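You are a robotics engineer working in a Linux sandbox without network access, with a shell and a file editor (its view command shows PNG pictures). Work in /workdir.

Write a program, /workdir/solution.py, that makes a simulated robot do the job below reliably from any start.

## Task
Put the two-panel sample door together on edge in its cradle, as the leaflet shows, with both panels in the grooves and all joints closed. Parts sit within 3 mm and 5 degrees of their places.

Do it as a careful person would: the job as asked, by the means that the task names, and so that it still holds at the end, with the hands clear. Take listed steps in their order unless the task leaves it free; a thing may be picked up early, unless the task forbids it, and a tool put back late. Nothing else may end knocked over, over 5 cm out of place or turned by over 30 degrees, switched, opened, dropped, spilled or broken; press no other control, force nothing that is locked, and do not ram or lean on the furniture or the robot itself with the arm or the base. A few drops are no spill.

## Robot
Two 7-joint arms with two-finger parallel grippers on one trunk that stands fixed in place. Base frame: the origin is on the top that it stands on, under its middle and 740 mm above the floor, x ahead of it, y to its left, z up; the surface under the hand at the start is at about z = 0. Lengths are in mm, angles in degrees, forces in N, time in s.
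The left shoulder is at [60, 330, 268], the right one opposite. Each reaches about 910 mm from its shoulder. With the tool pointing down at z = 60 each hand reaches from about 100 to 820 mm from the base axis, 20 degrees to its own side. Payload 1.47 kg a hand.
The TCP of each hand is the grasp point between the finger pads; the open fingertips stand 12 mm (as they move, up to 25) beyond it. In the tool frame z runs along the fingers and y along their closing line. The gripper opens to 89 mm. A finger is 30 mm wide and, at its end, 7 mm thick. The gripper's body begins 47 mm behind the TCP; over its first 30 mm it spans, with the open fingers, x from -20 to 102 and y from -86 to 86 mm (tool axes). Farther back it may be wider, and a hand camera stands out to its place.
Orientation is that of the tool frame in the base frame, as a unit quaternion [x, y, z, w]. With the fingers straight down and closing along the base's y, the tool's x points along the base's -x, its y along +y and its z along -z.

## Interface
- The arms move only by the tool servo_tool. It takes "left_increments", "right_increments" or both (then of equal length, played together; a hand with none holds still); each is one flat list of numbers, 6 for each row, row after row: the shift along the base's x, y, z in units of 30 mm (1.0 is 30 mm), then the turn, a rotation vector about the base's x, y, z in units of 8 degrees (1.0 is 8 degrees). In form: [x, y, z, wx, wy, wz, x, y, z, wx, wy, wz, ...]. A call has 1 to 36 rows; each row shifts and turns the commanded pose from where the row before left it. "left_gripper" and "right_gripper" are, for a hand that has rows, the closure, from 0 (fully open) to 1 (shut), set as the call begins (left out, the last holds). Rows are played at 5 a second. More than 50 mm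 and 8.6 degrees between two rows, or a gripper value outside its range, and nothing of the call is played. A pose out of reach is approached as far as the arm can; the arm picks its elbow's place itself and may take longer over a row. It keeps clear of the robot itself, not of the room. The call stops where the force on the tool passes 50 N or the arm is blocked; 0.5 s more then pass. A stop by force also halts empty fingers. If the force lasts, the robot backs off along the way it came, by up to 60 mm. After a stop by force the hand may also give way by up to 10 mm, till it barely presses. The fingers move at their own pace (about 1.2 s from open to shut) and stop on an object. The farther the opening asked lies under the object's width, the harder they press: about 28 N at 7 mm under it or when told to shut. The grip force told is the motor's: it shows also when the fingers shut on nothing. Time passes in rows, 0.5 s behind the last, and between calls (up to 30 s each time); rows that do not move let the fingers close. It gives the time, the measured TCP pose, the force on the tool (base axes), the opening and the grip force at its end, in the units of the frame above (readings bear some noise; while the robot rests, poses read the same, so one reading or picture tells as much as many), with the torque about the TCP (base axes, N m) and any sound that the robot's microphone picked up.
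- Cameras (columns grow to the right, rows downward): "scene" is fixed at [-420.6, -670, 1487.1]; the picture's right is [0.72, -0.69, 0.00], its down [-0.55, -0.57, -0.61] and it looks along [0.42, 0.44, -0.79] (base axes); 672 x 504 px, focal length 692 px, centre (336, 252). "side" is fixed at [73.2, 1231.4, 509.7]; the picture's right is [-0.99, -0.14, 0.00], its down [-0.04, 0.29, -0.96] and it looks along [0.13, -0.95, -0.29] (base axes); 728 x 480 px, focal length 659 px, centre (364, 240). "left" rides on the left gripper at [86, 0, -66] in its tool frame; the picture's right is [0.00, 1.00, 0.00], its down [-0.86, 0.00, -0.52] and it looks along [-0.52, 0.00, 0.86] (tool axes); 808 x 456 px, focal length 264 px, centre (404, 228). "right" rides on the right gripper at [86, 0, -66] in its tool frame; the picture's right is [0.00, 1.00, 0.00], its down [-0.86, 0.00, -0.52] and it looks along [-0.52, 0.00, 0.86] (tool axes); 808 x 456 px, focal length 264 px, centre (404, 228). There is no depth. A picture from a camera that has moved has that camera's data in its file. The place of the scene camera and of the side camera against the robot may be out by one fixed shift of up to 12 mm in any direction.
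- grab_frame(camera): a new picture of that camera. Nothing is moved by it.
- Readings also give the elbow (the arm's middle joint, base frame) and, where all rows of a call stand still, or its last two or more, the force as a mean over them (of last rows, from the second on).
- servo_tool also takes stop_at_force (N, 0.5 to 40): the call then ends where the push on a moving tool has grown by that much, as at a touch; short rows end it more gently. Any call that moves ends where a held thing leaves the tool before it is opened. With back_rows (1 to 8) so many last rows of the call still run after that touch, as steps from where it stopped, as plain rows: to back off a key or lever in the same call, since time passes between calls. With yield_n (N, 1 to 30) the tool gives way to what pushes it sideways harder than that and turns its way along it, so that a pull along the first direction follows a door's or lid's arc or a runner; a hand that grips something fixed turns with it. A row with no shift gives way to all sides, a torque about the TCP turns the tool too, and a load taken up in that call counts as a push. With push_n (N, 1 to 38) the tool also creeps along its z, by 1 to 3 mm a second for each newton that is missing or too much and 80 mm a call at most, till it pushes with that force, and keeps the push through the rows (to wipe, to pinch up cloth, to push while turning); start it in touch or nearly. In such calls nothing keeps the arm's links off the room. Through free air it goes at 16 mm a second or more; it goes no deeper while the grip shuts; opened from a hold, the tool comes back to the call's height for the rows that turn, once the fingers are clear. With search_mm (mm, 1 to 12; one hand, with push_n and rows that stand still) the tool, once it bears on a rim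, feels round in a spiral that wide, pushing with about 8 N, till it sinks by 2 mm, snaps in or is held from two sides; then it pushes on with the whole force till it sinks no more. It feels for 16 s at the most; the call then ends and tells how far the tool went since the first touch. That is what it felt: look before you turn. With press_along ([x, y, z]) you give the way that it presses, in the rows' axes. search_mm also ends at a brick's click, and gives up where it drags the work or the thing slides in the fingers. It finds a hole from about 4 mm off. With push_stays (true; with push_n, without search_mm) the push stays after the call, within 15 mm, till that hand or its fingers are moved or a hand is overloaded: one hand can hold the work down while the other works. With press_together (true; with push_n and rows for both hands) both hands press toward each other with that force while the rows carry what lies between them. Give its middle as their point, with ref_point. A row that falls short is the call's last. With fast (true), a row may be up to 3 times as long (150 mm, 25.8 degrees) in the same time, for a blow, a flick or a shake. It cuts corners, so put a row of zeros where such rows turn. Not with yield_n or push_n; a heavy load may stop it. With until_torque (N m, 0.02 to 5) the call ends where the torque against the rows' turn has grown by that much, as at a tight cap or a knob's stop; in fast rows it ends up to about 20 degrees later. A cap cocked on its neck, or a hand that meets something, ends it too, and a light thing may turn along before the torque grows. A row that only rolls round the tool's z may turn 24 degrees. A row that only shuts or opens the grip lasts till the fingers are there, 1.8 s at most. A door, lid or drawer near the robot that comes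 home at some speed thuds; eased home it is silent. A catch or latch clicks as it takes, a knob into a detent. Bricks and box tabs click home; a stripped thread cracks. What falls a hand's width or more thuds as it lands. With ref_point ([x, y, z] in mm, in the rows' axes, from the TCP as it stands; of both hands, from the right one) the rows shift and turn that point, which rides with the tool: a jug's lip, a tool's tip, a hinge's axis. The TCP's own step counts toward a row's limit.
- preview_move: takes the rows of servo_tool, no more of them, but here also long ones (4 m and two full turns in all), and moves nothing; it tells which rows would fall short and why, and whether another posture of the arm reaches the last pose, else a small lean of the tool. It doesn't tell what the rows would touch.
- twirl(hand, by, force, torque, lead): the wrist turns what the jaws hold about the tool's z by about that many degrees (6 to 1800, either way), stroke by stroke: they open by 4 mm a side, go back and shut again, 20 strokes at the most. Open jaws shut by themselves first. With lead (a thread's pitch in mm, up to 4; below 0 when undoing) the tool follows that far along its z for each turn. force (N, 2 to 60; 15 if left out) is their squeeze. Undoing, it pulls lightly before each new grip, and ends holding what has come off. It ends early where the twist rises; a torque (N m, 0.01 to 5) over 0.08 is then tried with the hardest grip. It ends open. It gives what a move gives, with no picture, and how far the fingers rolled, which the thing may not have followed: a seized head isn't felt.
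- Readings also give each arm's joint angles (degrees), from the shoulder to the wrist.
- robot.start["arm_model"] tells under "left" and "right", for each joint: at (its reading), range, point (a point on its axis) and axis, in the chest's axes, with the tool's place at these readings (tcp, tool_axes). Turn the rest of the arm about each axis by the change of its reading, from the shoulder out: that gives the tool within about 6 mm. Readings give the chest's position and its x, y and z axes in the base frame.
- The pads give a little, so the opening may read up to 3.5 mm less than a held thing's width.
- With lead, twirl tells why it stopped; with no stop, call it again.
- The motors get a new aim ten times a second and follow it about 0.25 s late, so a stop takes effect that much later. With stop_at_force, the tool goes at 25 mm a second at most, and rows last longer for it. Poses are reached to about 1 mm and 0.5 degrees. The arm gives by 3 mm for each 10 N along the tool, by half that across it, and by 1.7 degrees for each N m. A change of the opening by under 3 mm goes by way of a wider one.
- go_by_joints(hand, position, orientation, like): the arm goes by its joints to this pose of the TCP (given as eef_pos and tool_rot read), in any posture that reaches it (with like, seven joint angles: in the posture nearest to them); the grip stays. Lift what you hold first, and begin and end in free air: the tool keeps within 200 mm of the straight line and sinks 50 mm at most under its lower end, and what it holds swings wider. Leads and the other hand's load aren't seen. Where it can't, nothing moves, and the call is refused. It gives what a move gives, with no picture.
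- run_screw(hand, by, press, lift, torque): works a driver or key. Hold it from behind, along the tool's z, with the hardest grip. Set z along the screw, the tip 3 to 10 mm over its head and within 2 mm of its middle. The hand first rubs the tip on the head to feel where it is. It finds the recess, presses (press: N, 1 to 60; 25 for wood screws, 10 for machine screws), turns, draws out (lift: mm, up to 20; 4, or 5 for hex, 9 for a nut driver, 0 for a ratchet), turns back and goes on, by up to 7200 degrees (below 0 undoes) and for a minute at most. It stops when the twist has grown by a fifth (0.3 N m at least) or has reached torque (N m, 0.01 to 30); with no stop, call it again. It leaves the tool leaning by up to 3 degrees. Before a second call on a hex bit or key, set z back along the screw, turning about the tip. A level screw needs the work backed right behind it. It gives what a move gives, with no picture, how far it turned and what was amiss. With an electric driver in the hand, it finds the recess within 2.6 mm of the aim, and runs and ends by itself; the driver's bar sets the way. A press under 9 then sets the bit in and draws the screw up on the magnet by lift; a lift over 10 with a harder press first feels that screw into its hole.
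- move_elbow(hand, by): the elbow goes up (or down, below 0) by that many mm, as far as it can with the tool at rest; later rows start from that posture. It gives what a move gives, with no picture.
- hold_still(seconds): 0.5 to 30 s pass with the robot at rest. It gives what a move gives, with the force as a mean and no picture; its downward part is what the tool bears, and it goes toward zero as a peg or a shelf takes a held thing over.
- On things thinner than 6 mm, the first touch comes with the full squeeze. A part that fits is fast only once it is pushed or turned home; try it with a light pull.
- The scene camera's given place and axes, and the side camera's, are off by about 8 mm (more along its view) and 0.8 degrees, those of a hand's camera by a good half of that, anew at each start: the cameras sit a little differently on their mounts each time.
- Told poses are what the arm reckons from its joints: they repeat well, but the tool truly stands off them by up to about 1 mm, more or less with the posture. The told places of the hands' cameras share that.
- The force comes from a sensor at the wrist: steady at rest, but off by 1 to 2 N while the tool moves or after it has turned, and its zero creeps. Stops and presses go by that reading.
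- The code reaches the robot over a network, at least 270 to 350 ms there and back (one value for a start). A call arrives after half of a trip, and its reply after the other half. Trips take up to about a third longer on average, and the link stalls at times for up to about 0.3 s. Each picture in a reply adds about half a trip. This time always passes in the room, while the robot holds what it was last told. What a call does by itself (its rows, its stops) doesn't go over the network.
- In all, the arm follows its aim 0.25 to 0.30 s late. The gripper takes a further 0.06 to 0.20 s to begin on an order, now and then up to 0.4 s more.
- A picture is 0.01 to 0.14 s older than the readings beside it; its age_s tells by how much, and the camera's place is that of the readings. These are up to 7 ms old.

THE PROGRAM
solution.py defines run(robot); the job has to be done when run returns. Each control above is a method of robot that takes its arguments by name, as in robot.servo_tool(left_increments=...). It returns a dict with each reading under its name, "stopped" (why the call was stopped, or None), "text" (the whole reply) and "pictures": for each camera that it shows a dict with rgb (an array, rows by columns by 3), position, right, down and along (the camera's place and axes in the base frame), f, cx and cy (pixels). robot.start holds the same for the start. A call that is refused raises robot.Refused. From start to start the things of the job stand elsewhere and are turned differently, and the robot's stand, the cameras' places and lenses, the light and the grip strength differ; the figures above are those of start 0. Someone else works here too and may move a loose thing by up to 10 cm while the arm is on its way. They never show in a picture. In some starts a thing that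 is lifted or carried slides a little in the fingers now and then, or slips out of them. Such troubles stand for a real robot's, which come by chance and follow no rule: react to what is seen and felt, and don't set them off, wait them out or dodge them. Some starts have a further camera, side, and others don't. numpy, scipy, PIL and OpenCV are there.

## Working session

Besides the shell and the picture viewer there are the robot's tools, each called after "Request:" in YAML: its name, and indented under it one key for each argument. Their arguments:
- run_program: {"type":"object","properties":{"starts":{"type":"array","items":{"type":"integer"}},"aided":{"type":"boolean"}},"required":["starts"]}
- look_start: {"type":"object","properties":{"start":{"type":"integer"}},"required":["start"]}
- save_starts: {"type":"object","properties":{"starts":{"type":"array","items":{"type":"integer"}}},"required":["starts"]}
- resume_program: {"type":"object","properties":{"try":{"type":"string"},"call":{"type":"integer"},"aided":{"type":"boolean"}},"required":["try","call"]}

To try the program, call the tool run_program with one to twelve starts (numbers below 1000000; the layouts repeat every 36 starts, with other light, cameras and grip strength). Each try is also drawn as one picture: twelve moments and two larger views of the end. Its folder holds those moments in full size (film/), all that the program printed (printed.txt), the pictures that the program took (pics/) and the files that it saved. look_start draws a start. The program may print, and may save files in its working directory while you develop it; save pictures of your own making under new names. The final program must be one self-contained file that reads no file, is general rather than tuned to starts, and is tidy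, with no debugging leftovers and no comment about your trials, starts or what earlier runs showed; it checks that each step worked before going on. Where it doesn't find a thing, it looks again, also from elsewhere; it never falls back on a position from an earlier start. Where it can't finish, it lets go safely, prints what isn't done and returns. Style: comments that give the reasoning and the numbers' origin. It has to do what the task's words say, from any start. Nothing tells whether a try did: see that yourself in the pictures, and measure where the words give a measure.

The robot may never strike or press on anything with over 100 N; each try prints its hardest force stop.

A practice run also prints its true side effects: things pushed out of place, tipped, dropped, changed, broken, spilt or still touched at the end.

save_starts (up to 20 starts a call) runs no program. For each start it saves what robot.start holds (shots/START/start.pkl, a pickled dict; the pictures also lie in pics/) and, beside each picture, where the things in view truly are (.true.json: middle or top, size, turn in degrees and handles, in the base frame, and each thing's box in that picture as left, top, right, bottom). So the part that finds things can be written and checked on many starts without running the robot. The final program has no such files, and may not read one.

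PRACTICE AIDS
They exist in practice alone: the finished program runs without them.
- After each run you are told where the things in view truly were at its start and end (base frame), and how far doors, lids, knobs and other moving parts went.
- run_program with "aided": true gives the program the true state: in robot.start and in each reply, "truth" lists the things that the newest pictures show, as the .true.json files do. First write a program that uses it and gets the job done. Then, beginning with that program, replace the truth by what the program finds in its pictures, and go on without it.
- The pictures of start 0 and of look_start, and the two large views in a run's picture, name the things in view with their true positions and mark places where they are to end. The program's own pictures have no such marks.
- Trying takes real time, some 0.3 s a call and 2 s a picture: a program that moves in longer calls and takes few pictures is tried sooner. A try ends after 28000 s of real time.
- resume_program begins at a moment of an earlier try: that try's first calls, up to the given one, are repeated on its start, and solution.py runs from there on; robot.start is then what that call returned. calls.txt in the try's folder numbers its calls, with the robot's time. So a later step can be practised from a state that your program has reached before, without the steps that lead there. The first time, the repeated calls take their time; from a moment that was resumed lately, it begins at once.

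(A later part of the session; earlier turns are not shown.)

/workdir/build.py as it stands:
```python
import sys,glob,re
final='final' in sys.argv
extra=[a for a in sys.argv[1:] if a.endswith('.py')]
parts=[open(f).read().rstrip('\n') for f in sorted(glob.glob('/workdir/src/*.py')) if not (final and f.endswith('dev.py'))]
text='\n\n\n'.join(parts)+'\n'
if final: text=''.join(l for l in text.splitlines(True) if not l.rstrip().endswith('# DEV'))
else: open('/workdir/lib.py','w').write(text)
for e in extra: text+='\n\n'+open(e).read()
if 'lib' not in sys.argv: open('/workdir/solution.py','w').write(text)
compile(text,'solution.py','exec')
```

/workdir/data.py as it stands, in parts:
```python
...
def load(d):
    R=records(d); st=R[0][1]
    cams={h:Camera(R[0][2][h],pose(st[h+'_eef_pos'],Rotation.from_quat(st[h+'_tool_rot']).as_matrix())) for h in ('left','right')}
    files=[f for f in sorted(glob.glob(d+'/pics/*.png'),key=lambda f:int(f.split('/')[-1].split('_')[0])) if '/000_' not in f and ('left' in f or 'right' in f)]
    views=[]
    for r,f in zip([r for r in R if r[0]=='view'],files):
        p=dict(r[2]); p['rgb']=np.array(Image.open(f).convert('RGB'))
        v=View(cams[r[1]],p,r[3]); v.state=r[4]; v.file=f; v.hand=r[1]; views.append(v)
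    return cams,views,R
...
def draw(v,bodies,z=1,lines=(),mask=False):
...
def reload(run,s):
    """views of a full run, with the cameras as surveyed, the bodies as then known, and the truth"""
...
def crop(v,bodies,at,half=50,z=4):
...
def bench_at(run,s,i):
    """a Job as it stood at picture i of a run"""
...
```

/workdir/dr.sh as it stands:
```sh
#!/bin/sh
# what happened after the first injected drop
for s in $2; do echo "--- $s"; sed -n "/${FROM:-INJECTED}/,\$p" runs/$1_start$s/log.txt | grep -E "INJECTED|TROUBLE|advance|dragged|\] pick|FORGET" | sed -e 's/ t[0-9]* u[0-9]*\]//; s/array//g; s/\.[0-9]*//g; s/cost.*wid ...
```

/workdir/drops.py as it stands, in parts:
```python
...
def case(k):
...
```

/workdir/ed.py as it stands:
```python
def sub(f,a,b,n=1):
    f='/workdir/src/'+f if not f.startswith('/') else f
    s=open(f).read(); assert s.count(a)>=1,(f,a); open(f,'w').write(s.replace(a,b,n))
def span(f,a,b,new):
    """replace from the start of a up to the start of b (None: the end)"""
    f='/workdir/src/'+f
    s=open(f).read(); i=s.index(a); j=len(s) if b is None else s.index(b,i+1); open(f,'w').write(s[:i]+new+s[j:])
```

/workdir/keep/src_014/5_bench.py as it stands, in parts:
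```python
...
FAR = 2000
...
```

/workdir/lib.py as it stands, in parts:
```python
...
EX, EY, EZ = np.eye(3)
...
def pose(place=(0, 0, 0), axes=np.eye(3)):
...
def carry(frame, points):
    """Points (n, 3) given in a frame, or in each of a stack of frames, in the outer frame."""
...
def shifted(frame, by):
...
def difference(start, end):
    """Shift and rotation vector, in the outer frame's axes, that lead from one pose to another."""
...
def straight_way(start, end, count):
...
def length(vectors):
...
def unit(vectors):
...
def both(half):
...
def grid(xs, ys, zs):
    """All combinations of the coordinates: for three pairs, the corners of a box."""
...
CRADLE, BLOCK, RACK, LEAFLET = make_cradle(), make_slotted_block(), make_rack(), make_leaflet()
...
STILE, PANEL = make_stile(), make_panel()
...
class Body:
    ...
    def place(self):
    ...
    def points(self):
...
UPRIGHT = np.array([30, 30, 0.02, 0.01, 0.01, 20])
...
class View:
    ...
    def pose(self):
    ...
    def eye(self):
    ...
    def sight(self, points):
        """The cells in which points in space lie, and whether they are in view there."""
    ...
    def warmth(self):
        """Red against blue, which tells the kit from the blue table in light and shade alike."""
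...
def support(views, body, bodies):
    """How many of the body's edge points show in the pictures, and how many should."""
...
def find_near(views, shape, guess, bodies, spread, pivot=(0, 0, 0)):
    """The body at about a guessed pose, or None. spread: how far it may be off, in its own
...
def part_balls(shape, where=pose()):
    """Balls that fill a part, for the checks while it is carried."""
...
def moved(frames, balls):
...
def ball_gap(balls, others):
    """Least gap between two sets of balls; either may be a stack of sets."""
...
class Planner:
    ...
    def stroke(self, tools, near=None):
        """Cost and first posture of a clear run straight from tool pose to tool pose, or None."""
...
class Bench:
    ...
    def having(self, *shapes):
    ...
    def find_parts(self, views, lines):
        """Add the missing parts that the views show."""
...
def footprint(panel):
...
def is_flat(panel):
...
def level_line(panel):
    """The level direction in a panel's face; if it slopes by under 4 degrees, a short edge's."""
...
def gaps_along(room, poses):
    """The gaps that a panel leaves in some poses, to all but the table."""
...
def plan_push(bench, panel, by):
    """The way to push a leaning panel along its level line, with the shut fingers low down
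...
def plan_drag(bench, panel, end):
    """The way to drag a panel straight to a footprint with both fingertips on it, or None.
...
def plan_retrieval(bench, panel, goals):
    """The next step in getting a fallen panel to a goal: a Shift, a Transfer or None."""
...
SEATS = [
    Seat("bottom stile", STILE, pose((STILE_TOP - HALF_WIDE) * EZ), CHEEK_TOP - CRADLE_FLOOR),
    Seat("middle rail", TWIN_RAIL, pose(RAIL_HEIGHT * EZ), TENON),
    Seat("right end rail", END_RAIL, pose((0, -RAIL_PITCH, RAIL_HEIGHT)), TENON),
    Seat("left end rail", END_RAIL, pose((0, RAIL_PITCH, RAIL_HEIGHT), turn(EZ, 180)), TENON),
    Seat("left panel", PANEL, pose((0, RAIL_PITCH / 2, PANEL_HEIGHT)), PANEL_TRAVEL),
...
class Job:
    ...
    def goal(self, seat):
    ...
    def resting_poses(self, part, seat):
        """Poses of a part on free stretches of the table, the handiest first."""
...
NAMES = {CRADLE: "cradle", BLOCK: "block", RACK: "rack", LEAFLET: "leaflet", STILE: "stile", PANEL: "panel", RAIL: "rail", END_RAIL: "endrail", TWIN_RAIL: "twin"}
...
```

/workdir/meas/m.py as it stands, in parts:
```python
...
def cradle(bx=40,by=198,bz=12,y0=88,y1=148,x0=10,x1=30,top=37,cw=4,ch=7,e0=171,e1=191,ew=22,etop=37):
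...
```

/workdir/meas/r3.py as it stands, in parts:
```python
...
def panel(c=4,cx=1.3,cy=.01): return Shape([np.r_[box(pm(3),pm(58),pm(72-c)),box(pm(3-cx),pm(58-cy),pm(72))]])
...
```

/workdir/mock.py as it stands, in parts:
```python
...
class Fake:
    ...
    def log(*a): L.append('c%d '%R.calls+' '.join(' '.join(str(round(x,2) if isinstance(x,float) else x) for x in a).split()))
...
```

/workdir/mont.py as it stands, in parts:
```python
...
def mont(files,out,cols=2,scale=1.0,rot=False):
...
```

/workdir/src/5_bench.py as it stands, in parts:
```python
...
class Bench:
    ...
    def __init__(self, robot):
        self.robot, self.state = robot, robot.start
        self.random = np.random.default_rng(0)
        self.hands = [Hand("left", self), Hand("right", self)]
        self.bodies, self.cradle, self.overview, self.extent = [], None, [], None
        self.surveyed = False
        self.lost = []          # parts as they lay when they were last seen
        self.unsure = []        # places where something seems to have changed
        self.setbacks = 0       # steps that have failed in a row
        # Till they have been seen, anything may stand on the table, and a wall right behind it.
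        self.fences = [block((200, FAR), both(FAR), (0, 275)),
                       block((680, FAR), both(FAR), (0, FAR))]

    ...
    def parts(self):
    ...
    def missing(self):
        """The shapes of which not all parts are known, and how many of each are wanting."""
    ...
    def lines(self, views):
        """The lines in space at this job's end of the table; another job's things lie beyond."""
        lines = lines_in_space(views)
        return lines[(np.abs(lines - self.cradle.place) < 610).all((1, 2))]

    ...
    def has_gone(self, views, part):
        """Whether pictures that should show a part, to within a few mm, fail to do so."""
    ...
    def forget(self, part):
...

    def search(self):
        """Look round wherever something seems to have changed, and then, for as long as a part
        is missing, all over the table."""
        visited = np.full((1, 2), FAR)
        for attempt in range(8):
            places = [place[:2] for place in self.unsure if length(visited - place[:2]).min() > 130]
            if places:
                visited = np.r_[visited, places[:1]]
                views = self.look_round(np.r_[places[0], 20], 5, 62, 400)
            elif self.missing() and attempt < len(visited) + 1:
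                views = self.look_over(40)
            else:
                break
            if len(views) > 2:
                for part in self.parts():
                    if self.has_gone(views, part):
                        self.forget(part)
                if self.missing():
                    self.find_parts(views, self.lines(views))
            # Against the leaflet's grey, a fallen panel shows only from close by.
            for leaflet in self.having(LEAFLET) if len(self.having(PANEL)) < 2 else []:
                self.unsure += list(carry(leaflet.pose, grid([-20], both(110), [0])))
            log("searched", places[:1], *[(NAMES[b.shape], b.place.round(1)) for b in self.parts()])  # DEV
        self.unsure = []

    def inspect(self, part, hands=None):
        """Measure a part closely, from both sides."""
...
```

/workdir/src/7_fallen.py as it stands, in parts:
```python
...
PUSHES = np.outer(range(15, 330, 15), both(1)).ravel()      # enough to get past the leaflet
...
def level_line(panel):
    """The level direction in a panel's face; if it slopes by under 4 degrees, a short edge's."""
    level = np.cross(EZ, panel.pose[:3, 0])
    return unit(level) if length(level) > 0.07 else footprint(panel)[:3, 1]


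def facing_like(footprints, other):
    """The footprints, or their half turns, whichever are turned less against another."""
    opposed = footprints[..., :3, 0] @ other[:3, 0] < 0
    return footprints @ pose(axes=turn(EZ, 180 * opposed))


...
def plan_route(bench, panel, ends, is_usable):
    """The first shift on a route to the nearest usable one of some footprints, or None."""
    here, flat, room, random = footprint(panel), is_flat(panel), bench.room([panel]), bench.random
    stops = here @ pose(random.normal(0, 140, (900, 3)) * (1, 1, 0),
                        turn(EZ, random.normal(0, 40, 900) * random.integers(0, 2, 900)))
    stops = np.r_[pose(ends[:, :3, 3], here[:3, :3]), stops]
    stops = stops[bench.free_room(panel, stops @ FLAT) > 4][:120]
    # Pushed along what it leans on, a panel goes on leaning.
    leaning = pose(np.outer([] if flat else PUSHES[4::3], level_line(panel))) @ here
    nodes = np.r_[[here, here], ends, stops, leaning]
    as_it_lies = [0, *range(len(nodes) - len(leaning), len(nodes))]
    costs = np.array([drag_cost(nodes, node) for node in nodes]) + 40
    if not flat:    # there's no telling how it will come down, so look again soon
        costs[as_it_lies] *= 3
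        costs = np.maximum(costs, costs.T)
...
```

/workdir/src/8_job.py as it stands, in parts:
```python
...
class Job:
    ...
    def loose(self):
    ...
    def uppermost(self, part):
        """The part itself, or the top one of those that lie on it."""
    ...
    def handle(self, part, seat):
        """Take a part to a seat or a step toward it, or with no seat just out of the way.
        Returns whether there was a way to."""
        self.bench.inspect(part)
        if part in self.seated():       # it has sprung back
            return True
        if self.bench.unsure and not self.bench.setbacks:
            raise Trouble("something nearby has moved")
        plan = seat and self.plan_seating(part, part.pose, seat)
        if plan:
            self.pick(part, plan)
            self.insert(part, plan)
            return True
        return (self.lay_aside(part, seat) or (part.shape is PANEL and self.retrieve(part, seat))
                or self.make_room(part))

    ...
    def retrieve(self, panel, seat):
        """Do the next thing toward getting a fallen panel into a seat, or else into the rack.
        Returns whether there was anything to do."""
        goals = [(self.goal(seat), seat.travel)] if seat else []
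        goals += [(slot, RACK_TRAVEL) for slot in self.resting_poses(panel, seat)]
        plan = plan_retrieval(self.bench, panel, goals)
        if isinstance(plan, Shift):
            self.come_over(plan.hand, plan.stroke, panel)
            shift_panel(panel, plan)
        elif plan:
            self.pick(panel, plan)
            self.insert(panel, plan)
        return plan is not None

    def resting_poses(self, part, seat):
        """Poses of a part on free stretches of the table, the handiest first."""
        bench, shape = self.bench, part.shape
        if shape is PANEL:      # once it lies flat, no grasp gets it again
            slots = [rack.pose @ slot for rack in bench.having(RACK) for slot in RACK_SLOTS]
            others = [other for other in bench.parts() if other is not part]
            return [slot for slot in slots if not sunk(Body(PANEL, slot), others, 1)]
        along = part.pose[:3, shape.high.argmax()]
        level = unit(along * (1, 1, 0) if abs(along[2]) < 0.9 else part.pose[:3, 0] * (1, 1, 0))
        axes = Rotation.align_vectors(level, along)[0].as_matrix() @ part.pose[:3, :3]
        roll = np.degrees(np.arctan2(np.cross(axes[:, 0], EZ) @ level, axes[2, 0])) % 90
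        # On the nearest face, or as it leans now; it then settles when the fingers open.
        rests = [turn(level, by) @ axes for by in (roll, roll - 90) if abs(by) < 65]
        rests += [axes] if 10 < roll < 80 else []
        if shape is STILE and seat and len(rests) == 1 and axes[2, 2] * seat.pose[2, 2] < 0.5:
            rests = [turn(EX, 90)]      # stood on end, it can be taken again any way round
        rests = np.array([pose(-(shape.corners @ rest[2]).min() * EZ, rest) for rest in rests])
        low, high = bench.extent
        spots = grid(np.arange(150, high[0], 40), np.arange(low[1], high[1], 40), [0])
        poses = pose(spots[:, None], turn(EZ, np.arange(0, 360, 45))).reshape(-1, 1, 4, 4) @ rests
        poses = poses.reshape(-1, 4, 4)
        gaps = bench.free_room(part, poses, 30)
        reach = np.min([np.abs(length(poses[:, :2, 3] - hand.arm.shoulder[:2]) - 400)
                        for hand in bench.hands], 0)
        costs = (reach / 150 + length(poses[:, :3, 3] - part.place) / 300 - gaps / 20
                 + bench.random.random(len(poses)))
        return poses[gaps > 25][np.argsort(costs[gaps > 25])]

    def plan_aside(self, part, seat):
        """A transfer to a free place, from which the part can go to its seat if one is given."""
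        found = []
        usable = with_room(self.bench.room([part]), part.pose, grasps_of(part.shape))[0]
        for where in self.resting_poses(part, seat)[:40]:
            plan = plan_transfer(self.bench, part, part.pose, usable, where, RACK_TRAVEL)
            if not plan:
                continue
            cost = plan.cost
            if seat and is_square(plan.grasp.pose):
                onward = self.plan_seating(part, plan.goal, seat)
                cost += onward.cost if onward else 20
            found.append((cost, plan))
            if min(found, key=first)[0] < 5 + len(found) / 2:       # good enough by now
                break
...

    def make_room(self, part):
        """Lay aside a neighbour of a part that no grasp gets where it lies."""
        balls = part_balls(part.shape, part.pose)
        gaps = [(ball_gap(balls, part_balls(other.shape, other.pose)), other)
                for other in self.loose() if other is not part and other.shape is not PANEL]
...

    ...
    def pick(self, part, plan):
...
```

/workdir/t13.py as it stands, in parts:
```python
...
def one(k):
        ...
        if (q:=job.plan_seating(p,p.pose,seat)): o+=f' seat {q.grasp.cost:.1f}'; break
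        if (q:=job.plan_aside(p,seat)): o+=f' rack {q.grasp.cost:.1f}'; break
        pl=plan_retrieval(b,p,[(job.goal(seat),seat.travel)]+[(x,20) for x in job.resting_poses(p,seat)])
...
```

```bash
cd /workdir; sed -i "s#sed -n '/INJECTED/,\$p'#sed -n \"/\${FROM:-INJECTED}/,\\\\\$p\"#" dr.sh; FROM=surveyed W=120 N=50 ./dr.sh 034 32
```

```text
--- 32
c0 p-1  right panel panel [503 203 62] wanted tilt 58
c13 p1 FORGET panel [503 203 62]
c13 p1 ! a part is no longer where it was
c29 p6 FORGET panel [324 444 121]
c136 p40  left panel panel [469 66 34] wanted tilt 34
c159 p44 dragged 0 [-24 223 0] off None
c268 p78  left panel panel [422 274 6] wanted tilt 2
c282 p82 pick right  19 to [230 40 22] 43 43
c424 p123  left panel panel [420 273 6] wanted tilt 4
c438 p127 pick right  19 to [230 40 22] 43 43
c580 p168  left panel panel [420 273 6] wanted tilt 3
c594 p172 pick right  19 to [230 40 22] 43 43
c733 p213  left panel panel [420 274 7] wanted tilt 3
c748 p217 pick right  19 to [230 40 22] 43 43
c848 p246  left panel panel [420 274 6] wanted tilt 3
c864 p250 pick right  19 to [230 40 22] 43 43
c893 p257  left panel panel [420 272 6] wanted tilt 3
c908 p261 pick right  19 to [230 40 22] 43 43
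c938 p268  left panel panel [420 275 7] wanted tilt 4
c954 p272 pick right  19 to [230 40 22] 43 43
c967 p272 ! the right arm finds no clear way
c1002 p282  left panel panel [420 275 8] wanted tilt 5
c1017 p286 pick right  19 to [230 40 22] 43 43
c1050 p293  left panel panel [421 275 6] wanted tilt 3
c1066 p297 pick right  19 to [230 40 22] 43 43
c1095 p304  left panel panel [420 273 6] wanted tilt 3
c1110 p308 pick right  19 to [230 40 22] 43 43
c1139 p315  left panel panel [421 273 8] wanted tilt 4
c1154 p319 pick right  19 to [230 40 22] 43 43
c1184 p326  left panel panel [421 274 7] wanted tilt 4
c1199 p330 pick right  19 to [230 40 22] 43 43
c1228 p337  left panel panel [421 274 7] wanted tilt 4
c1244 p341 pick right  19 to [230 40 22] 43 43
c1273 p348  left panel panel [421 274 7] wanted tilt 4
c1288 p352 pick right  19 to [230 40 22] 43 43
c1318 p359  left panel panel [421 274 7] wanted tilt 4
c1333 p363 pick right  19 to [230 40 22] 43 43
c1362 p370  left panel panel [421 274 7] wanted tilt 4
c1379 p374 pick right  19 to [230 40 22] 43 43
c1408 p381  left panel panel [421 273 7] wanted tilt 4
c1424 p385 pick right  19 to [230 40 23] 43 43
c1434 p387 FORGET stile [229 40 80]
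c1451 p392  left panel panel [421 274 7] wanted tilt 4
c1467 p396 pick right  19 to [230 40 23] 43 43
c1496 p403  left panel panel [421 274 7] wanted tilt 4
c1521 p407 dragged 0 [-12 134 0] off None
c1566 p422  left panel panel [-214 821 141] wanted tilt 75
c1576 p424 FORGET panel [-214 821 141]
c1576 p424 ! a part is no longer where it was
c1702 p463  left panel panel [515 194 64] wanted tilt 61
```

```bash
cd /workdir; FROM=surveyed W=120 N=90 ./dr.sh 034 32 | tail -n +52; grep searched runs/034_start32/log.txt | sed -e "s/('\(stile\|endrail\|twin\)', array(\[[^]]*\]))//g; s/array//g; s/\.[0-9]*//g; s/  */ /g" | awk 'NR<12 || NR>52' | cut -c1-120
```

```text
c1712 p465 ! a part lies where no grasp gets it
c1818 p499  left panel panel [515 195 64] wanted tilt 59
c1828 p501 ! a part lies where no grasp gets it
c1935 p535  left panel panel [515 196 64] wanted tilt 59
c1945 p537 FORGET panel [515 196 64]
c1945 p537 ! a part is no longer where it was
c2049 p570 ! the left panel is nowhere to be seen
c2122 p592  left panel panel [436 378 13] wanted tilt 12
c2130 p594 FORGET panel [436 378 13]
c2130 p594 ! a part is no longer where it was
[c29 p6 t1155 u15] searched [([503, 203])] ('panel', ([469, 66, 34]))
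[c44 p11 t1190 u28] searched [([324, 444])] ('panel', ([469, 66, 34]))
[c59 p16 t1224 u40] searched [([467, 70])] ('panel', ([469, 66, 34]))
[c96 p28 t1308 u51] searched [] ('panel', ([469, 66, 34]))
[c136 p40 t1397 u65] searched [] ('panel', ([469, 66, 34]))
[c176 p49 t1501 u84] searched [([444, 290])] ('panel', ([422 , 274, 7 ]))
[c191 p54 t1537 u99] searched [([469, 66 ])] ('panel', ([422 , 274, 7 ]))
[c228 p66 t1617 u112] searched [] ('panel', ([422 , 274, 7 ]))
[c268 p78 t1704 u125] searched [] ('panel', ([422 , 274, 7 ]))
[c314 p89 t1828 u162] searched [([230 , 39])] ('panel', ([420, 273, 6]))
[c332 p94 t1867 u175] searched [([467, 70])] ('panel', ([420, 273, 6]))
[c1764 p482 t5185 u1014] searched [([467, 70])] ('panel', ([515, 195, 64])) 
[c1781 p487 t5225 u1026] searched [([454, 289])] ('panel', ([515, 195, 64])) 
[c1818 p499 t5304 u1038] searched [] ('panel', ([515, 195, 64])) 
[c1865 p513 t5423 u1071] searched [] ('panel', ([515, 196, 64])) 
[c1883 p518 t5468 u1082] searched [([467, 70])] ('panel', ([515, 196, 64])) 
[c1898 p523 t5503 u1093] searched [([454, 289])] ('panel', ([515, 196, 64])) 
[c1935 p535 t5579 u1107] searched [] ('panel', ([515, 196, 64])) 
[c1957 p541 t5628 u1119] searched [([515 , 196])] 
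[c1972 p546 t5662 u1131] searched [([467, 70])] 
[c2009 p558 t5742 u1145] searched [] 
[c2049 p570 t5832 u1160] searched [] 
[c2089 p582 t5926 u1174] searched [] 
[c2104 p587 t5965 u1186] searched [([467, 70])] ('panel', ([424, 397, 1])) ('panel', ([436, 378, 13]))
[c2122 p592 t6008 u1192] searched [([454, 289])] ('panel', ([424, 397, 1])) ('panel', ([436, 378, 13]))
```

```bash
cd /workdir; cat > t21.py <<'E'
from data import *
def res(run,s,base):
    cams,V=reload(run,s); c0,_=reload(base,s)
    for h in cams: cams[h].table_warmth=c0[h].table_warmth
    return V
if __name__=='__main__':
    V=res('034',32,'032')
    ims=[]
    for i in range(408,416):
        v=V[i]; c=np.array([427,396,6.]); cells,ok=v.sight(c); d=np.array([513,195,64.])
        print(i,v.hand,v.eye.round(),ok,round(v.warmth[cells]-v.camera.table_warmth,2),round(v.warmth[v.sight(d)[0]]-v.camera.table_warmth,2))
        ims.append(crop(v,[],(450,330,6),110,2))
    mont(ims,'v/a.png',4,0.75)
E
python3 t21.py
```

```text
408 left [305. 385. 407.] True 0.35 0.34
409 left [398. 221. 376.] True 0.12 -0.0
410 left [584. 339. 375.] True 0.13 -0.01
411 left [528. 554. 375.] True 0.14 0.26
412 left [309. 569. 375.] True 0.14 0.01
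413 left [602. 222. 375.] True 0.22 0.36
414 left [526. 429. 376.] True 0.11 -0.01
415 left [306. 423. 375.] True 0.01 0.34
```

View /workdir/v/a.png

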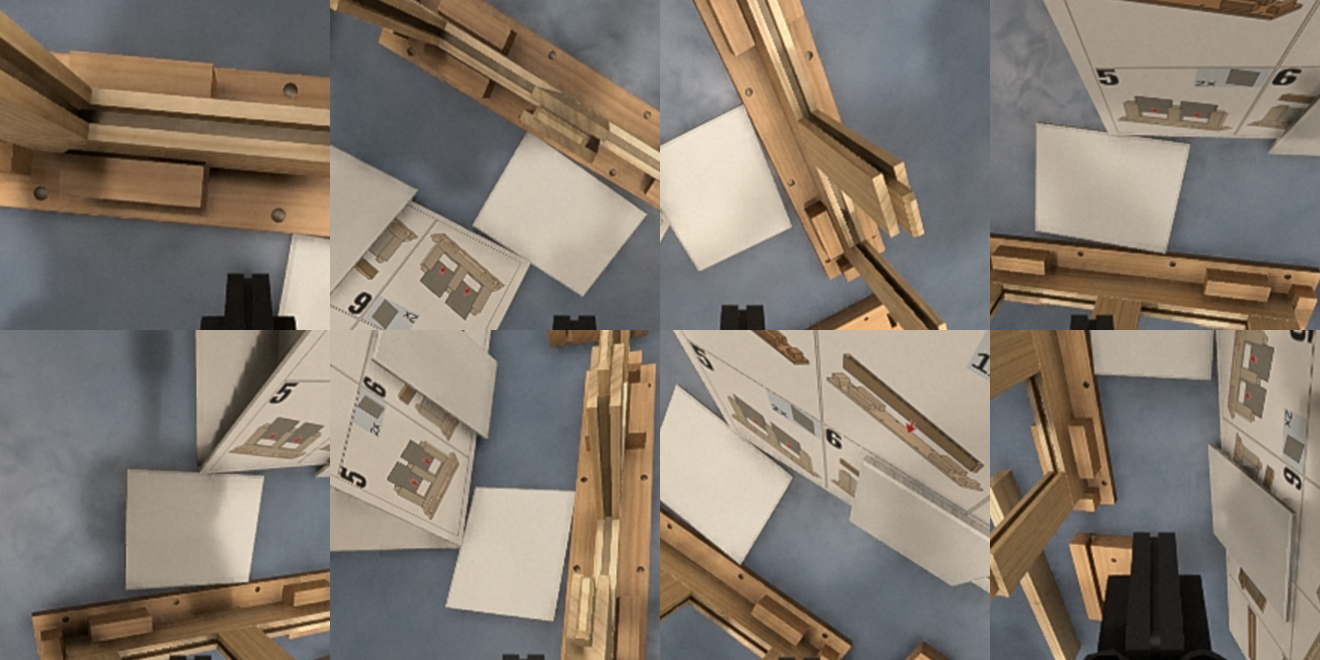

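```bash
cd /workdir; cat > t22.py <<'E'
from t21 import *
import lib
V=res('034',32,'032'); last=None
for i,v in enumerate(V):
    for t in v.truth or []:
        if t['name']=='leaflet' and t['centre'][1]>0 and (last is None or length(np.array(t['centre'])-last)>1): last=np.array(t['centre']); print(i,last,{k:x for k,x in t.items() if 'turn' in k or 'yaw' in k})
job,_=bench_at('032',32,123); b=job.bench
for i in (2,12,408,413,418):
    b.bodies=V[i].bodies; b.bodies=[x for x in b.bodies if x.shape is not PANEL]; L=b.having(LEAFLET)[0]; vs=V[i:i+5]; others=[x for x in b.bodies if x is not L]
    s=find_near(vs,LEAFLET,L.pose,others,UPRIGHT/4)
    print(i,np.round(support(vs,L,others)),s and (difference(L.pose,s.pose),s.share))
    if s: L.pose=s.pose
    lines=b.lines(vs); t=time.time(); b.find_parts(vs,lines); print('  ',len(lines),[(p.place.round(),round(p.share,2)) for p in b.having(PANEL)],round(time.time()-t))
E
python3 t22.py
```

```text
0 [579. 187. 133.] {'yaw': -86.0}
44 [585. 187. 133.] {'yaw': -87.0}
407 [587. 187. 133.] {'yaw': -88.0}
2 [ 83. 690.] None
   184 [] 3
12 [103. 682.] None
   131 [] 4
408 [ 67. 509.] None
   130 [] 3
413 [123. 651.] None
   137 [] 3
418 [ 88. 659.] None
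   166 [] 5
```

```bash
cd /workdir; cat > t23.py <<'E'
from t21 import *
V=res('034',32,'032'); ims=[]
for i in (2,3,4,5):
    v=V[i]; L=[x for x in v.bodies if x.shape is LEAFLET][0]
    ims.append(draw(v,v.bodies,1)); print(i,v.hand,[(NAMES[x.shape],np.round(support([v],x,v.bodies)).tolist()) for x in v.bodies[:4]])
_,W=reload('032',32)
print(support(W[:12],L,v.bodies),support(W[118:123],L,v.bodies))
mont(ims,'v/a.png',2,0.85)
E
python3 t23.py
```

```text
2 left [('cradle', [44.0, 258.0]), ('leaflet', [29.0, 154.0]), ('block', [2.0, 89.0]), ('rack', [41.0, 153.0])]
3 left [('cradle', [15.0, 198.0]), ('leaflet', [16.0, 180.0]), ('block', [0, 0]), ('rack', [59.0, 234.0])]
4 left [('cradle', [43.0, 329.0]), ('leaflet', [4.0, 119.0]), ('block', [1.0, 14.0]), ('rack', [17.0, 156.0])]
5 left [('cradle', [84.0, 292.0]), ('leaflet', [19.0, 132.0]), ('block', [16.0, 171.0]), ('rack', [14.0, 142.0])]
(np.float64(894.8531843546881), 1118) (np.float64(82.82811443979125), 97)
```

View /workdir/v/a.png

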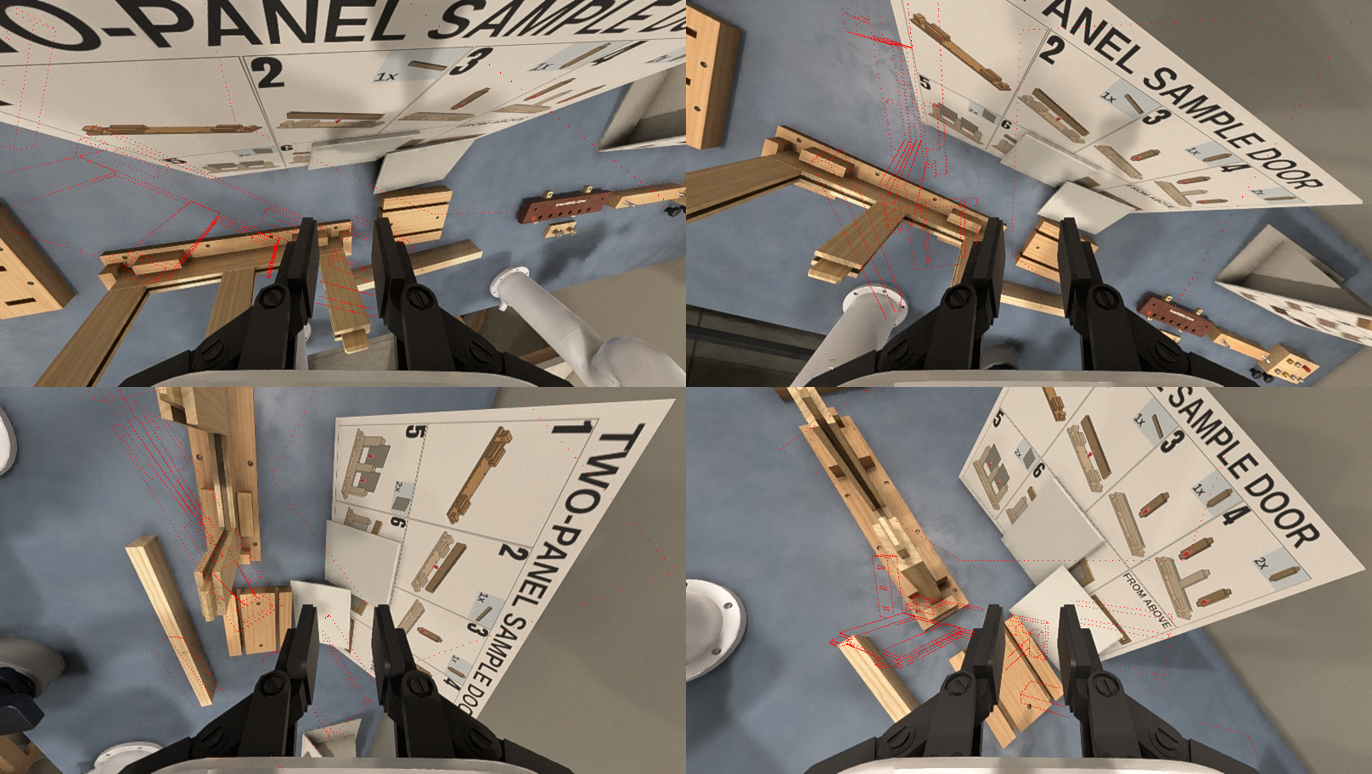

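```bash
cd /workdir; ls runs/034_start32/pics | head -6; ls runs/034_start32/pics/*.png | wc -l; python3 - <<'E'
from ed import *
sub('/workdir/data.py',"if '/000_' not in f and ('left' in f or 'right' in f)]","if ('left' in f or 'right' in f)]\n    files=files[-sum(r[0]=='view' for r in R):]")
E
python3 t22.py
```

```text
1001_right.json
1001_right.png
1004_right.json
1004_right.png
1007_right.json
1007_right.png
596
0 [579. 187. 133.] {'yaw': -86.0}
44 [585. 187. 133.] {'yaw': -87.0}
407 [587. 187. 133.] {'yaw': -88.0}
2 [217. 690.] None
   232 [(array([469.,  67.,  35.]), np.float64(0.84))] 5
12 [237. 682.] (array([ 4.2 ,  1.39, -0.  , -0.  , -0.  ,  0.32]), np.float64(0.5737975616167573))
   208 [(array([470.,  66.,  34.]), np.float64(0.86)), (array([513., 192.,  66.]), np.float64(0.79))] 7
408 [132. 509.] (array([ 9.14,  3.16,  0.01,  0.  , -0.  , -1.4 ]), np.float64(0.6800198831544805))
   214 [(array([427., 396.,   4.]), np.float64(0.89))] 5
413 [113. 651.] (array([ 9.19,  2.74,  0.  ,  0.  , -0.  , -1.38]), np.float64(0.5601224754899242))
   270 [(array([427., 396.,   4.]), np.float64(0.87)), (array([-214.,  822.,  141.]), np.float64(0.54))] 6
418 [169. 659.] (array([ 9.45,  3.11, -0.  , -0.  , -0.  , -1.49]), np.float64(0.652026057801979))
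   220 [(array([427., 396.,   4.]), np.float64(0.88)), (array([517., 195.,  63.]), np.float64(0.79))] 6
```

```bash
cd /workdir; cat > t24.py <<'E'
from t21 import *
import lib
lib.log=lambda *a:None
V=res('034',32,'032')
job,_=bench_at('032',32,123); b=job.bench
for i in (81,126,171):
    b.bodies=V[i].bodies; b.cradle=b.bodies[0]; p=b.having(PANEL)[0]; L=b.having(LEAFLET)[0]
    s=find_near(V[45:50],LEAFLET,L.pose,[x for x in b.bodies if x is not L],UPRIGHT/4); L.pose=s.pose
    print(p.pose[:3].round(2).tolist(),level_line(p),is_flat(p),p.points()[:,2].min().round(1),p.points()[:,2].max().round(1))
    room=b.room([p]); here=footprint(p)
    for d in (-45,45,105,150,195):
        by=d*level_line(p); print('  ',by.round(),gaps_along(room,straight_way(p.pose,shifted(p.pose,by),6)).round(),bool(plan_push(b,p,by)),bool(plan_drag(b,p,shifted(here,by))))
    seat=SEATS[4]; pl=plan_retrieval(b,p,[(job.goal(seat),seat.travel)]+[(x,20) for x in job.resting_poses(p,seat)]); print(pl and (pl.stroke.opening,(pl.end-p.pose)[:3,3]))
E
python3 t24.py
```

```text
[[-0.06, -1.0, 0.01, 420.82], [0.01, -0.01, -1.0, 273.93], [1.0, -0.06, 0.01, 6.69]] [ 1.    0.01 -0.  ] False -0.5 13.9
   [-45.  -0.   0.] [ 0. -6. -6. -6. -6. -6.] False False
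   [45.  0. -0.] [  0.  -1.  -9. -10. -10. -10.] False False
   [105.   1.  -0.] [  0. -10.  -9.  -9. -10.  -9.] False False
   [150.   1.  -0.] [  0.  -9. -10.  -9.  -8. -14.] False False
   [195.   2.  -0.] [  0. -10.  -9.  -8. -14. -13.] False False
None
[[-0.05, -1.0, 0.01, 420.77], [0.01, -0.01, -1.0, 273.62], [1.0, -0.05, 0.01, 6.17]] [ 1.    0.01 -0.  ] False -0.3 12.6
   [-45.  -0.   0.] [ 0. -6. -6. -6. -6. -6.] False False
   [45.  0. -0.] [  0.  -1.  -9. -10. -10.  -9.] False False
   [105.   1.  -0.] [  0. -10. -10.  -9. -10.  -9.] False False
   [150.   1.  -0.] [  0.  -9. -10.  -9.  -7. -13.] False False
   [195.   1.  -0.] [  0. -10.  -9.  -8. -13. -12.] False False
None
[[-0.06, -1.0, -0.0, 420.92], [-0.0, 0.0, -1.0, 274.18], [1.0, -0.06, -0.01, 7.13]] [ 1. -0.  0.] False 0.4 13.8
   [-45.   0.  -0.] [ 1. -6. -6. -6. -6. -6.] False False
   [45. -0.  0.] [  1.  -1.  -9. -10. -10.  -9.] False False
   [105.  -0.   0.] [  1. -10.  -9.  -9. -10. -10.] False False
   [150.  -0.   0.] [  1.  -9. -10. -10.  -7. -14.] False False
   [195.  -0.   0.] [  1. -10.  -9.  -8. -14. -13.] False False
None
```

```bash
cd /workdir; cat > e.py <<'E'
from ed import *
f='7_fallen.py'
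span(f,'    """The level direction in a panel','def facing_like','''    """The level direction in a panel's face: an edge's, if one slopes by under 1.5 degrees."""
    edges = [edge for edge in panel.pose[:3, 1:3].T if abs(edge[2]) < 0.026 or is_flat(panel)]
    return unit((edges + [np.cross(EZ, panel.pose[:3, 0])])[0] * (1, 1, 0))


''')
sub(f,'''    stops = np.r_[pose(ends[:, :3, 3], here[:3, :3]), stops]
''','''    lanes = here @ pose(np.kron(PUSHES[4::3, None], [EX, EY]))      # the ways out of a narrow place
    stops = np.r_[lanes, pose(ends[:, :3, 3], here[:3, :3]), stops]
''')
f='5_bench.py'
sub(f,'''        return lines[(np.abs(lines - self.cradle.place) < 610).all((1, 2))]''','''        middles, (low, high) = lines.mean(1)[:, :2], self.extent
        return lines[(np.abs(lines - self.cradle.place) < 610).all((1, 2))
                     & (np.abs(middles - middles.clip(low, high)) < 40).all(1)]''')
sub(f,'''        self.bodies, self.cradle, self.overview, self.extent = [], None, [], None
''','''        self.bodies, self.cradle, self.overview = [], None, []
        self.extent = np.outer(both(FAR), (1, 1))       # the table's least and greatest x and y
''')
span(f,'''            if len(views) > 2:
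''','''            log("searched"''','''            if len(views) > 2:
                self.revise(views)
''')
sub(f,'''    def search(self):''','''    def revise(self, views):
        """Bring the things that some pictures show up to date."""
        for leaflet in self.having(LEAFLET):        # it stands loose, and a falling part shifts it
            if support(views, leaflet, self.bodies)[1] > 300:       # about two whole outlines
                others = [body for body in self.bodies if body is not leaflet]
                seen = find_near(views, LEAFLET, leaflet.pose, others, UPRIGHT / 4)
                log("  leaflet", seen and difference(leaflet.pose, seen.pose))  # DEV
                leaflet.pose = (seen or leaflet).pose
        for part in self.parts():
            if self.has_gone(views, part):
                self.forget(part)
        if self.missing():
            self.find_parts(views, self.lines(views))
        if len(self.having(PANEL)) < 2:     # against the leaflet's grey, one shows only from close by
            for leaflet in self.having(LEAFLET):
                self.unsure += list(carry(leaflet.pose, grid([-20], both(110), [0])))

    def search(self):''')
f='8_job.py'
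sub(f,'''        return (self.lay_aside(part, seat) or (part.shape is PANEL and self.retrieve(part, seat))
                or self.make_room(part))''','''        return (self.lay_aside(part, self.resting_poses(part, seat), seat)
                or (part.shape is PANEL and self.retrieve(part, seat)) or self.make_room(part))''')
sub(f,'def resting_poses(self, part, seat):','def resting_poses(self, part, seat=None):')
sub(f,'for slot in self.resting_poses(panel, seat)]','for slot in self.resting_poses(panel)]')
sub(f,'''    def plan_aside(self, part, seat):
        """A transfer to a free place, from which the part can go to its seat if one is given."""''','''    def plan_aside(self, part, poses, seat):
        """A transfer to one of some poses, from which the part can go to its seat if one is given."""''')
sub(f,'for where in self.resting_poses(part, seat)[:40]:','for where in poses[:40]:')
span(f,'''        balls = part_balls(part.shape, part.pose)
''','''        if plan:
            self.pick(part, plan)
            if part.shape is PANEL''','''        balls, wanted = part_balls(part.shape, part.pose), 150 if part.shape is PANEL else 50
        gaps = [(ball_gap(balls, part_balls(other.shape, other.pose)), other)
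                for other in self.loose() if other is not part and other.shape is not PANEL]
        for gap, other in sorted(gaps, key=first):
            if gap < wanted and self.uppermost(other) is other:
                self.bench.inspect(other)
                poses = self.resting_poses(other)
                far_enough = ball_gap(moved(poses, part_balls(other.shape)), balls) > wanted + 10
                if self.lay_aside(other, poses[far_enough], None):
                    return True
        return False

    def lay_aside(self, part, poses, seat):
        plan = self.plan_aside(part, poses, seat)
''')
sub('/workdir/t13.py','job.plan_aside(p,seat)','job.plan_aside(p,job.resting_poses(p),seat)')
E
python3 e.py; python3 build.py lib; python3 t24.py | grep -v "^  "; grep -n "plan_aside\|lay_aside" mock.py
```

```text
[[-0.06, -1.0, 0.01, 420.82], [0.01, -0.01, -1.0, 273.93], [1.0, -0.06, 0.01, 6.69]] [ 0.01 -1.    0.  ] False -0.5 13.9
(70, array([ 15.91, 212.07,  -3.69]))
[[-0.05, -1.0, 0.01, 420.77], [0.01, -0.01, -1.0, 273.62], [1.0, -0.05, 0.01, 6.17]] [ 0.01 -1.    0.  ] False -0.3 12.6
(0, array([ -0.92, 180.  ,   0.  ]))
[[-0.06, -1.0, -0.0, 420.92], [-0.0, 0.0, -1.0, 274.18], [1.0, -0.06, -0.01, 7.13]] [-0. -1. -0.] False 0.4 13.8
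(0, array([  0.41, 180.  ,   0.  ]))
```

```bash
cd /workdir; tail -12 mock.py; timeout 560 python3 t13.py 2>&1 | cut -c1-170
```

```text
    R=Fake(n,drop); stub(R); L=[]; t=time.time()
    def log(*a): L.append('c%d '%R.calls+' '.join(' '.join(str(round(x,2) if isinstance(x,float) else x) for x in a).split()))
    lib.log=log; lib.print=log
    try: lib.run(R); end=''
    except Exception: end=traceback.format_exc()[-700:]
    open(f'meas/mock{n}.txt','w').write('\n'.join(L))
    ok=sum(any(b.shape is sh and misfit(b,p)[0]<2 and misfit(b,p)[1]<3 for b in R.true) for sh,p in R.seats)
    tr=[l.split('TROUBLE ')[1][:40] for l in L if 'TROUBLE' in l]
    return f"{n}: {ok}/7 t{R.t:.0f} pics{R.pics} picks{R.picks} cpu{time.time()-t:.0f} nopath{sum('NO PATH' in l for l in L)} nowatch{sum('watcher []' in l for l in L)} {list(dict.fromkeys(R.notes))[:5] or ''} {tr or ''} {end}"
if __name__=='__main__':
    with Pool(2,maxtasksperchild=1) as p:
        for r in p.imap(one,[int(a) for a in sys.argv[1:] if a.isdigit()] or range(36)): print(r,flush=True)
0 [ 465. -425. 49.] tilt55 up1: rP0[-14. 104.] seat 1.6 5s
1 [ 343. -503. 5.] tilt0 up1: rD0[ 0. 17.] TIPr[ 343. -492. 3.] 1s
2 [ 382. -326. 30.] tilt0 up1: rP0[ -22. -148.] rD0[-301. -28.] rD10[-1. 9.] rD10[ 1. -9.] rD10[-4. 4.] rD10[ 5. -11.] 279s
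3 [382. 286. 53.] tilt44 up1: seat 0.9 1s
4 [467. 8. 30.] tilt28 up1: lD30[ -13. -134.] rD0[-76. 6.] rD0[ 0. 34.] TIPl[378. -92. 3.] 5s
5 [358. 51. 87.] tilt60 up1: lP0[-0. 15.] rack 1.6 3s
6 [ 372. -449. 4.] tilt1 up1: rD0[-0. 14.] TIPr[ 372. -441. 3.] 2s
7 [ 382. -382. 18.] tilt14 up1: rD10[ -4. -38.] rD0[ 0. 34.] TIPr[ 378. -393. 3.] 5s
8 [423. -46. 59.] tilt90 up1: seat 0.7 2s
9 [ 339. -398. 89.] tilt76 up1: seat 0.9 1s
10 [ 450. -386. 20.] tilt15 up1: rD0[ -22. -153.] rD0[-50. -31.] rD0[-0. 0.] rD0[-0. 34.] TIPr[ 377. -541. 3.] 8s
11 [ 352. -312. 29.] tilt0 up1: rD0[ -24. -157.] rD10[0. 0.] rD0[-0. 34.] TIPr[ 329. -442. 3.] 13s
12 [ 377. -186. 8.] tilt4 up1: rD0[ 30. 165.] rD0[6. 0.] rD0[-34. -0.] TIPl[385. -21. 3.] 4s
13 [ 377. -186. 8.] tilt4 up1: rD0[ 30. 165.] rD0[6. 0.] rD0[-34. -0.] TIPl[385. -21. 3.] 4s
14 [ 386. -179. 3.] tilt1 up1: rD0[ -8. -40.] rD0[-0. 0.] rD0[-0. 34.] TIPr[ 378. -192. 3.] 7s
15 [ 418. -501. 48.] tilt53 up1: rP10[-40. 252.] seat 1.6 4s
16 [315. 112. 94.] tilt65 up1: rack 2.2 2s
17 [ 479. -148. 47.] tilt39 up1: rP0[ 7. 44.] rP0[ 28. 178.] lP0[ 7. 44.](down) lD0[-59. 0.] lD0[-34. 0.] TIPl[435. 119. 3.] 12s
18 [ 470. -283. 59.] tilt53 up1: rP0[ 9. 59.] rP0[ 9. 59.] rP0[ 9. 59.] rP0[ 45. 281.](down) lD0[22. 93.] lD0[-34. 0.] 23s
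19 [505. 203. 62.] tilt56 up1: lP0[-10. 165.] rack 1.2 3s
20 [420. 200. 23.] tilt21 up1: lD10[ 11. 150.] lD0[31. 0.] lD0[0. 0.] lD0[-34. -0.] TIPl[434. 350. 3.] 6s
21 [393. 647. 23.] tilt20 up1: rack 1.9 1s
```

```bash
cd /workdir; timeout 500 python3 mock.py 1 5 2>&1 | cut -c1-200; python3 build.py x_inject.py
```

```text
1: 7/7 t643 pics98 picks7 cpu81 nopath0 nowatch0   
5: 7/7 t713 pics98 picks7 cpu79 nopath0 nowatch0   
```

Request:
run_program:
  starts: [0,11,12,32,33,31]
  aided: true

```text
start 0: the program ran to its end; ended at 1324 s after 611 calls; force stops 0; side effects: none; picture: runs/035_start0/film.png
truly, at the start (base frame, mm): grooved door stile middle [170.0, 212.0, 23.0], turned -82.0 degrees; grooved door stile middle [262.0, -175.0, 23.0], turned -89.0 degrees; door end rail middle [451.0, 292.0, 16.0], turned 80.0 degrees; twin-grooved door rail middle [533.0, 228.0, 10.0], turned 172.0 degrees; door end rail middle [373.0, 219.0, 86.0], turned 73.0 degrees; small primed panel middle [320.0, -250.0, 78.0], turned -90.0 degrees; small primed panel middle [390.0, -250.0, 78.0], turned -90.0 degrees; leaflet middle [579.0, -181.0, 133.0], turned -99.0 degrees; drilled jig plate middle [324.0, -675.0, 16.0], turned -90.0 degrees
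truly, at the end (base frame, mm): grooved door stile middle [325.0, 70.0, 35.0], turned 90.0 degrees; grooved door stile middle [325.0, 70.0, 210.0], turned -90.0 degrees; door end rail middle [325.0, 218.0, 122.0], turned -90.0 degrees; twin-grooved door rail middle [325.0, 70.0, 122.0], turned 90.0 degrees; door end rail middle [325.0, -78.0, 122.0], turned 90.0 degrees; small primed panel middle [325.0, 145.0, 121.0], turned 90.0 degrees; small primed panel middle [325.0, -3.0, 121.0], turned -90.0 degrees; thick washer middle [240.0, -695.0, 24.0], turned -90.0 degrees; thick washer middle [240.0, -745.0, 24.0], turned -90.0 degrees
The door is together.

start 11: the program ran to its end; ended at 1481 s after 688 calls; force stops 0; side effects: none; picture: runs/035_start11/film.png
truly, at the start (base frame, mm): grooved door stile middle [160.0, 66.0, 23.0], turned -75.0 degrees; grooved door stile middle [255.0, -209.0, 23.0], turned -87.0 degrees; door end rail middle [572.0, 214.0, 10.0], turned -24.0 degrees; twin-grooved door rail middle [479.0, 386.0, 10.0], turned 128.0 degrees; door end rail middle [537.0, -4.0, 10.0], turned 81.0 degrees; small primed panel middle [321.0, -350.0, 78.0], turned -90.0 degrees; small primed panel middle [390.0, -350.0, 78.0], turned -90.0 degrees; leaflet middle [542.0, -336.0, 133.0], turned -99.0 degrees
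truly, at the end (base frame, mm): grooved door stile middle [325.0, -30.0, 35.0], turned -90.0 degrees; grooved door stile middle [325.0, -30.0, 210.0], turned -90.0 degrees; door end rail middle [325.0, 118.0, 122.0], turned -90.0 degrees; twin-grooved door rail middle [325.0, -30.0, 122.0], turned -90.0 degrees; door end rail middle [325.0, -177.0, 122.0], turned 90.0 degrees; small primed panel middle [325.0, 43.0, 121.0], turned -90.0 degrees; small primed panel middle [325.0, -104.0, 121.0], turned -90.0 degrees
The door is together.

start 12: the program ran to its end; ended at 1352 s after 677 calls; force stops 0; side effects: none; picture: runs/035_start12/film.png
truly, at the start (base frame, mm): grooved door stile middle [112.0, 717.0, 23.0], turned -133.0 degrees; grooved door stile middle [230.0, 231.0, 23.0], turned -75.0 degrees; door end rail middle [575.0, 695.0, 10.0], turned -55.0 degrees; twin-grooved door rail middle [179.0, 495.0, 10.0], turned -47.0 degrees; door end rail middle [461.0, 612.0, 10.0], turned -116.0 degrees; small primed panel middle [320.0, 150.0, 78.0], turned -90.0 degrees; small primed panel middle [389.0, 150.0, 78.0], turned -90.0 degrees; leaflet middle [526.0, 338.0, 133.0], turned -90.0 degrees; drilled jig plate middle [324.0, -275.0, 16.0], turned -90.0 degrees
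truly, at the end (base frame, mm): grooved door stile middle [325.0, 470.0, 35.0], turned -90.0 degrees; grooved door stile middle [325.0, 470.0, 210.0], turned 90.0 degrees; door end rail middle [325.0, 618.0, 122.0], turned -90.0 degrees; twin-grooved door rail middle [325.0, 470.0, 122.0], turned 90.0 degrees; door end rail middle [325.0, 323.0, 122.0], turned 90.0 degrees; small primed panel middle [326.0, 545.0, 121.0], turned -90.0 degrees; small primed panel middle [326.0, 398.0, 121.0], turned 90.0 degrees
The door is together.

start 32: the program ran to its end; ended at 2971 s after 1494 calls; force stops 0; side effects: none; picture: runs/035_start32/film.png
truly, at the start (base frame, mm): grooved door stile middle [112.0, 574.0, 23.0], turned 67.0 degrees; grooved door stile middle [217.0, 134.0, 23.0], turned -84.0 degrees; door end rail middle [413.0, 369.0, 10.0], turned -176.0 degrees; twin-grooved door rail middle [549.0, 498.0, 10.0], turned -45.0 degrees; door end rail middle [419.0, 560.0, 10.0], turned -122.0 degrees; small primed panel middle [320.0, 50.0, 78.0], turned -90.0 degrees; small primed panel middle [390.0, 50.0, 78.0], turned -90.0 degrees; leaflet middle [578.0, 187.0, 133.0], turned -87.0 degrees
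truly, at the end (base frame, mm): grooved door stile middle [325.0, 371.0, 35.0], turned 90.0 degrees; grooved door stile middle [181.0, 128.0, 170.0], turned -174.0 degrees; door end rail middle [325.0, 224.0, 122.0], turned 90.0 degrees; twin-grooved door rail middle [325.0, 371.0, 122.0], turned -90.0 degrees; door end rail middle [325.0, 519.0, 122.0], turned -90.0 degrees; small primed panel middle [325.0, 446.0, 121.0], turned 90.0 degrees; small primed panel middle [325.0, 298.0, 121.0], turned -90.0 degrees
Giving up: a part doesn't go in.
Not in place: top stile.

start 33: the program ran to its end; ended at 1257 s after 618 calls; force stops 0; side effects: none; picture: runs/035_start33/film.png
truly, at the start (base frame, mm): grooved door stile middle [629.0, 476.0, 23.0], turned 75.0 degrees; grooved door stile middle [160.0, 174.0, 23.0], turned -94.0 degrees; door end rail middle [385.0, 727.0, 28.0], turned -119.0 degrees; twin-grooved door rail middle [155.0, 683.0, 10.0], turned -51.0 degrees; door end rail middle [173.0, 468.0, 10.0], turned 22.0 degrees; small primed panel middle [320.0, 50.0, 78.0], turned -90.0 degrees; small primed panel middle [390.0, 50.0, 78.0], turned -90.0 degrees; leaflet middle [536.0, 3.0, 133.0], turned -94.0 degrees
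truly, at the end (base frame, mm): grooved door stile middle [325.0, 370.0, 35.0], turned -90.0 degrees; grooved door stile middle [325.0, 370.0, 210.0], turned -90.0 degrees; door end rail middle [325.0, 222.0, 122.0], turned 90.0 degrees; twin-grooved door rail middle [325.0, 370.0, 122.0], turned 90.0 degrees; door end rail middle [325.0, 518.0, 122.0], turned -90.0 degrees; small primed panel middle [325.0, 297.0, 121.0], turned 90.0 degrees; small primed panel middle [324.0, 445.0, 121.0], turned 90.0 degrees
The door is together.

start 31: the program ran to its end; ended at 2942 s after 1461 calls; force stops 0; side effects: none; picture: runs/035_start31/film.png
truly, at the start (base frame, mm): grooved door stile middle [144.0, 85.0, 23.0], turned -178.0 degrees; grooved door stile middle [187.0, -342.0, 23.0], turned -107.0 degrees; door end rail middle [154.0, 200.0, 10.0], turned 97.0 degrees; twin-grooved door rail middle [313.0, 168.0, 36.0], turned 85.0 degrees; door end rail middle [462.0, -58.0, 10.0], turned 122.0 degrees; small primed panel middle [321.0, -450.0, 78.0], turned -90.0 degrees; small primed panel middle [390.0, -450.0, 78.0], turned -90.0 degrees; leaflet middle [552.0, -469.0, 133.0], turned -82.0 degrees
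truly, at the end (base frame, mm): grooved door stile middle [325.0, -130.0, 35.0], turned -90.0 degrees; grooved door stile middle [430.0, -190.0, 170.0], turned 154.0 degrees; door end rail middle [325.0, 17.0, 122.0], turned -91.0 degrees; twin-grooved door rail middle [326.0, -131.0, 122.0], turned -90.0 degrees; door end rail middle [326.0, -278.0, 122.0], turned 90.0 degrees; small primed panel middle [325.0, -57.0, 121.0], turned -90.0 degrees; small primed panel middle [326.0, -205.0, 121.0], turned 90.0 degrees
Giving up: the left arm finds no clear way.
Not in place: top stile.
```

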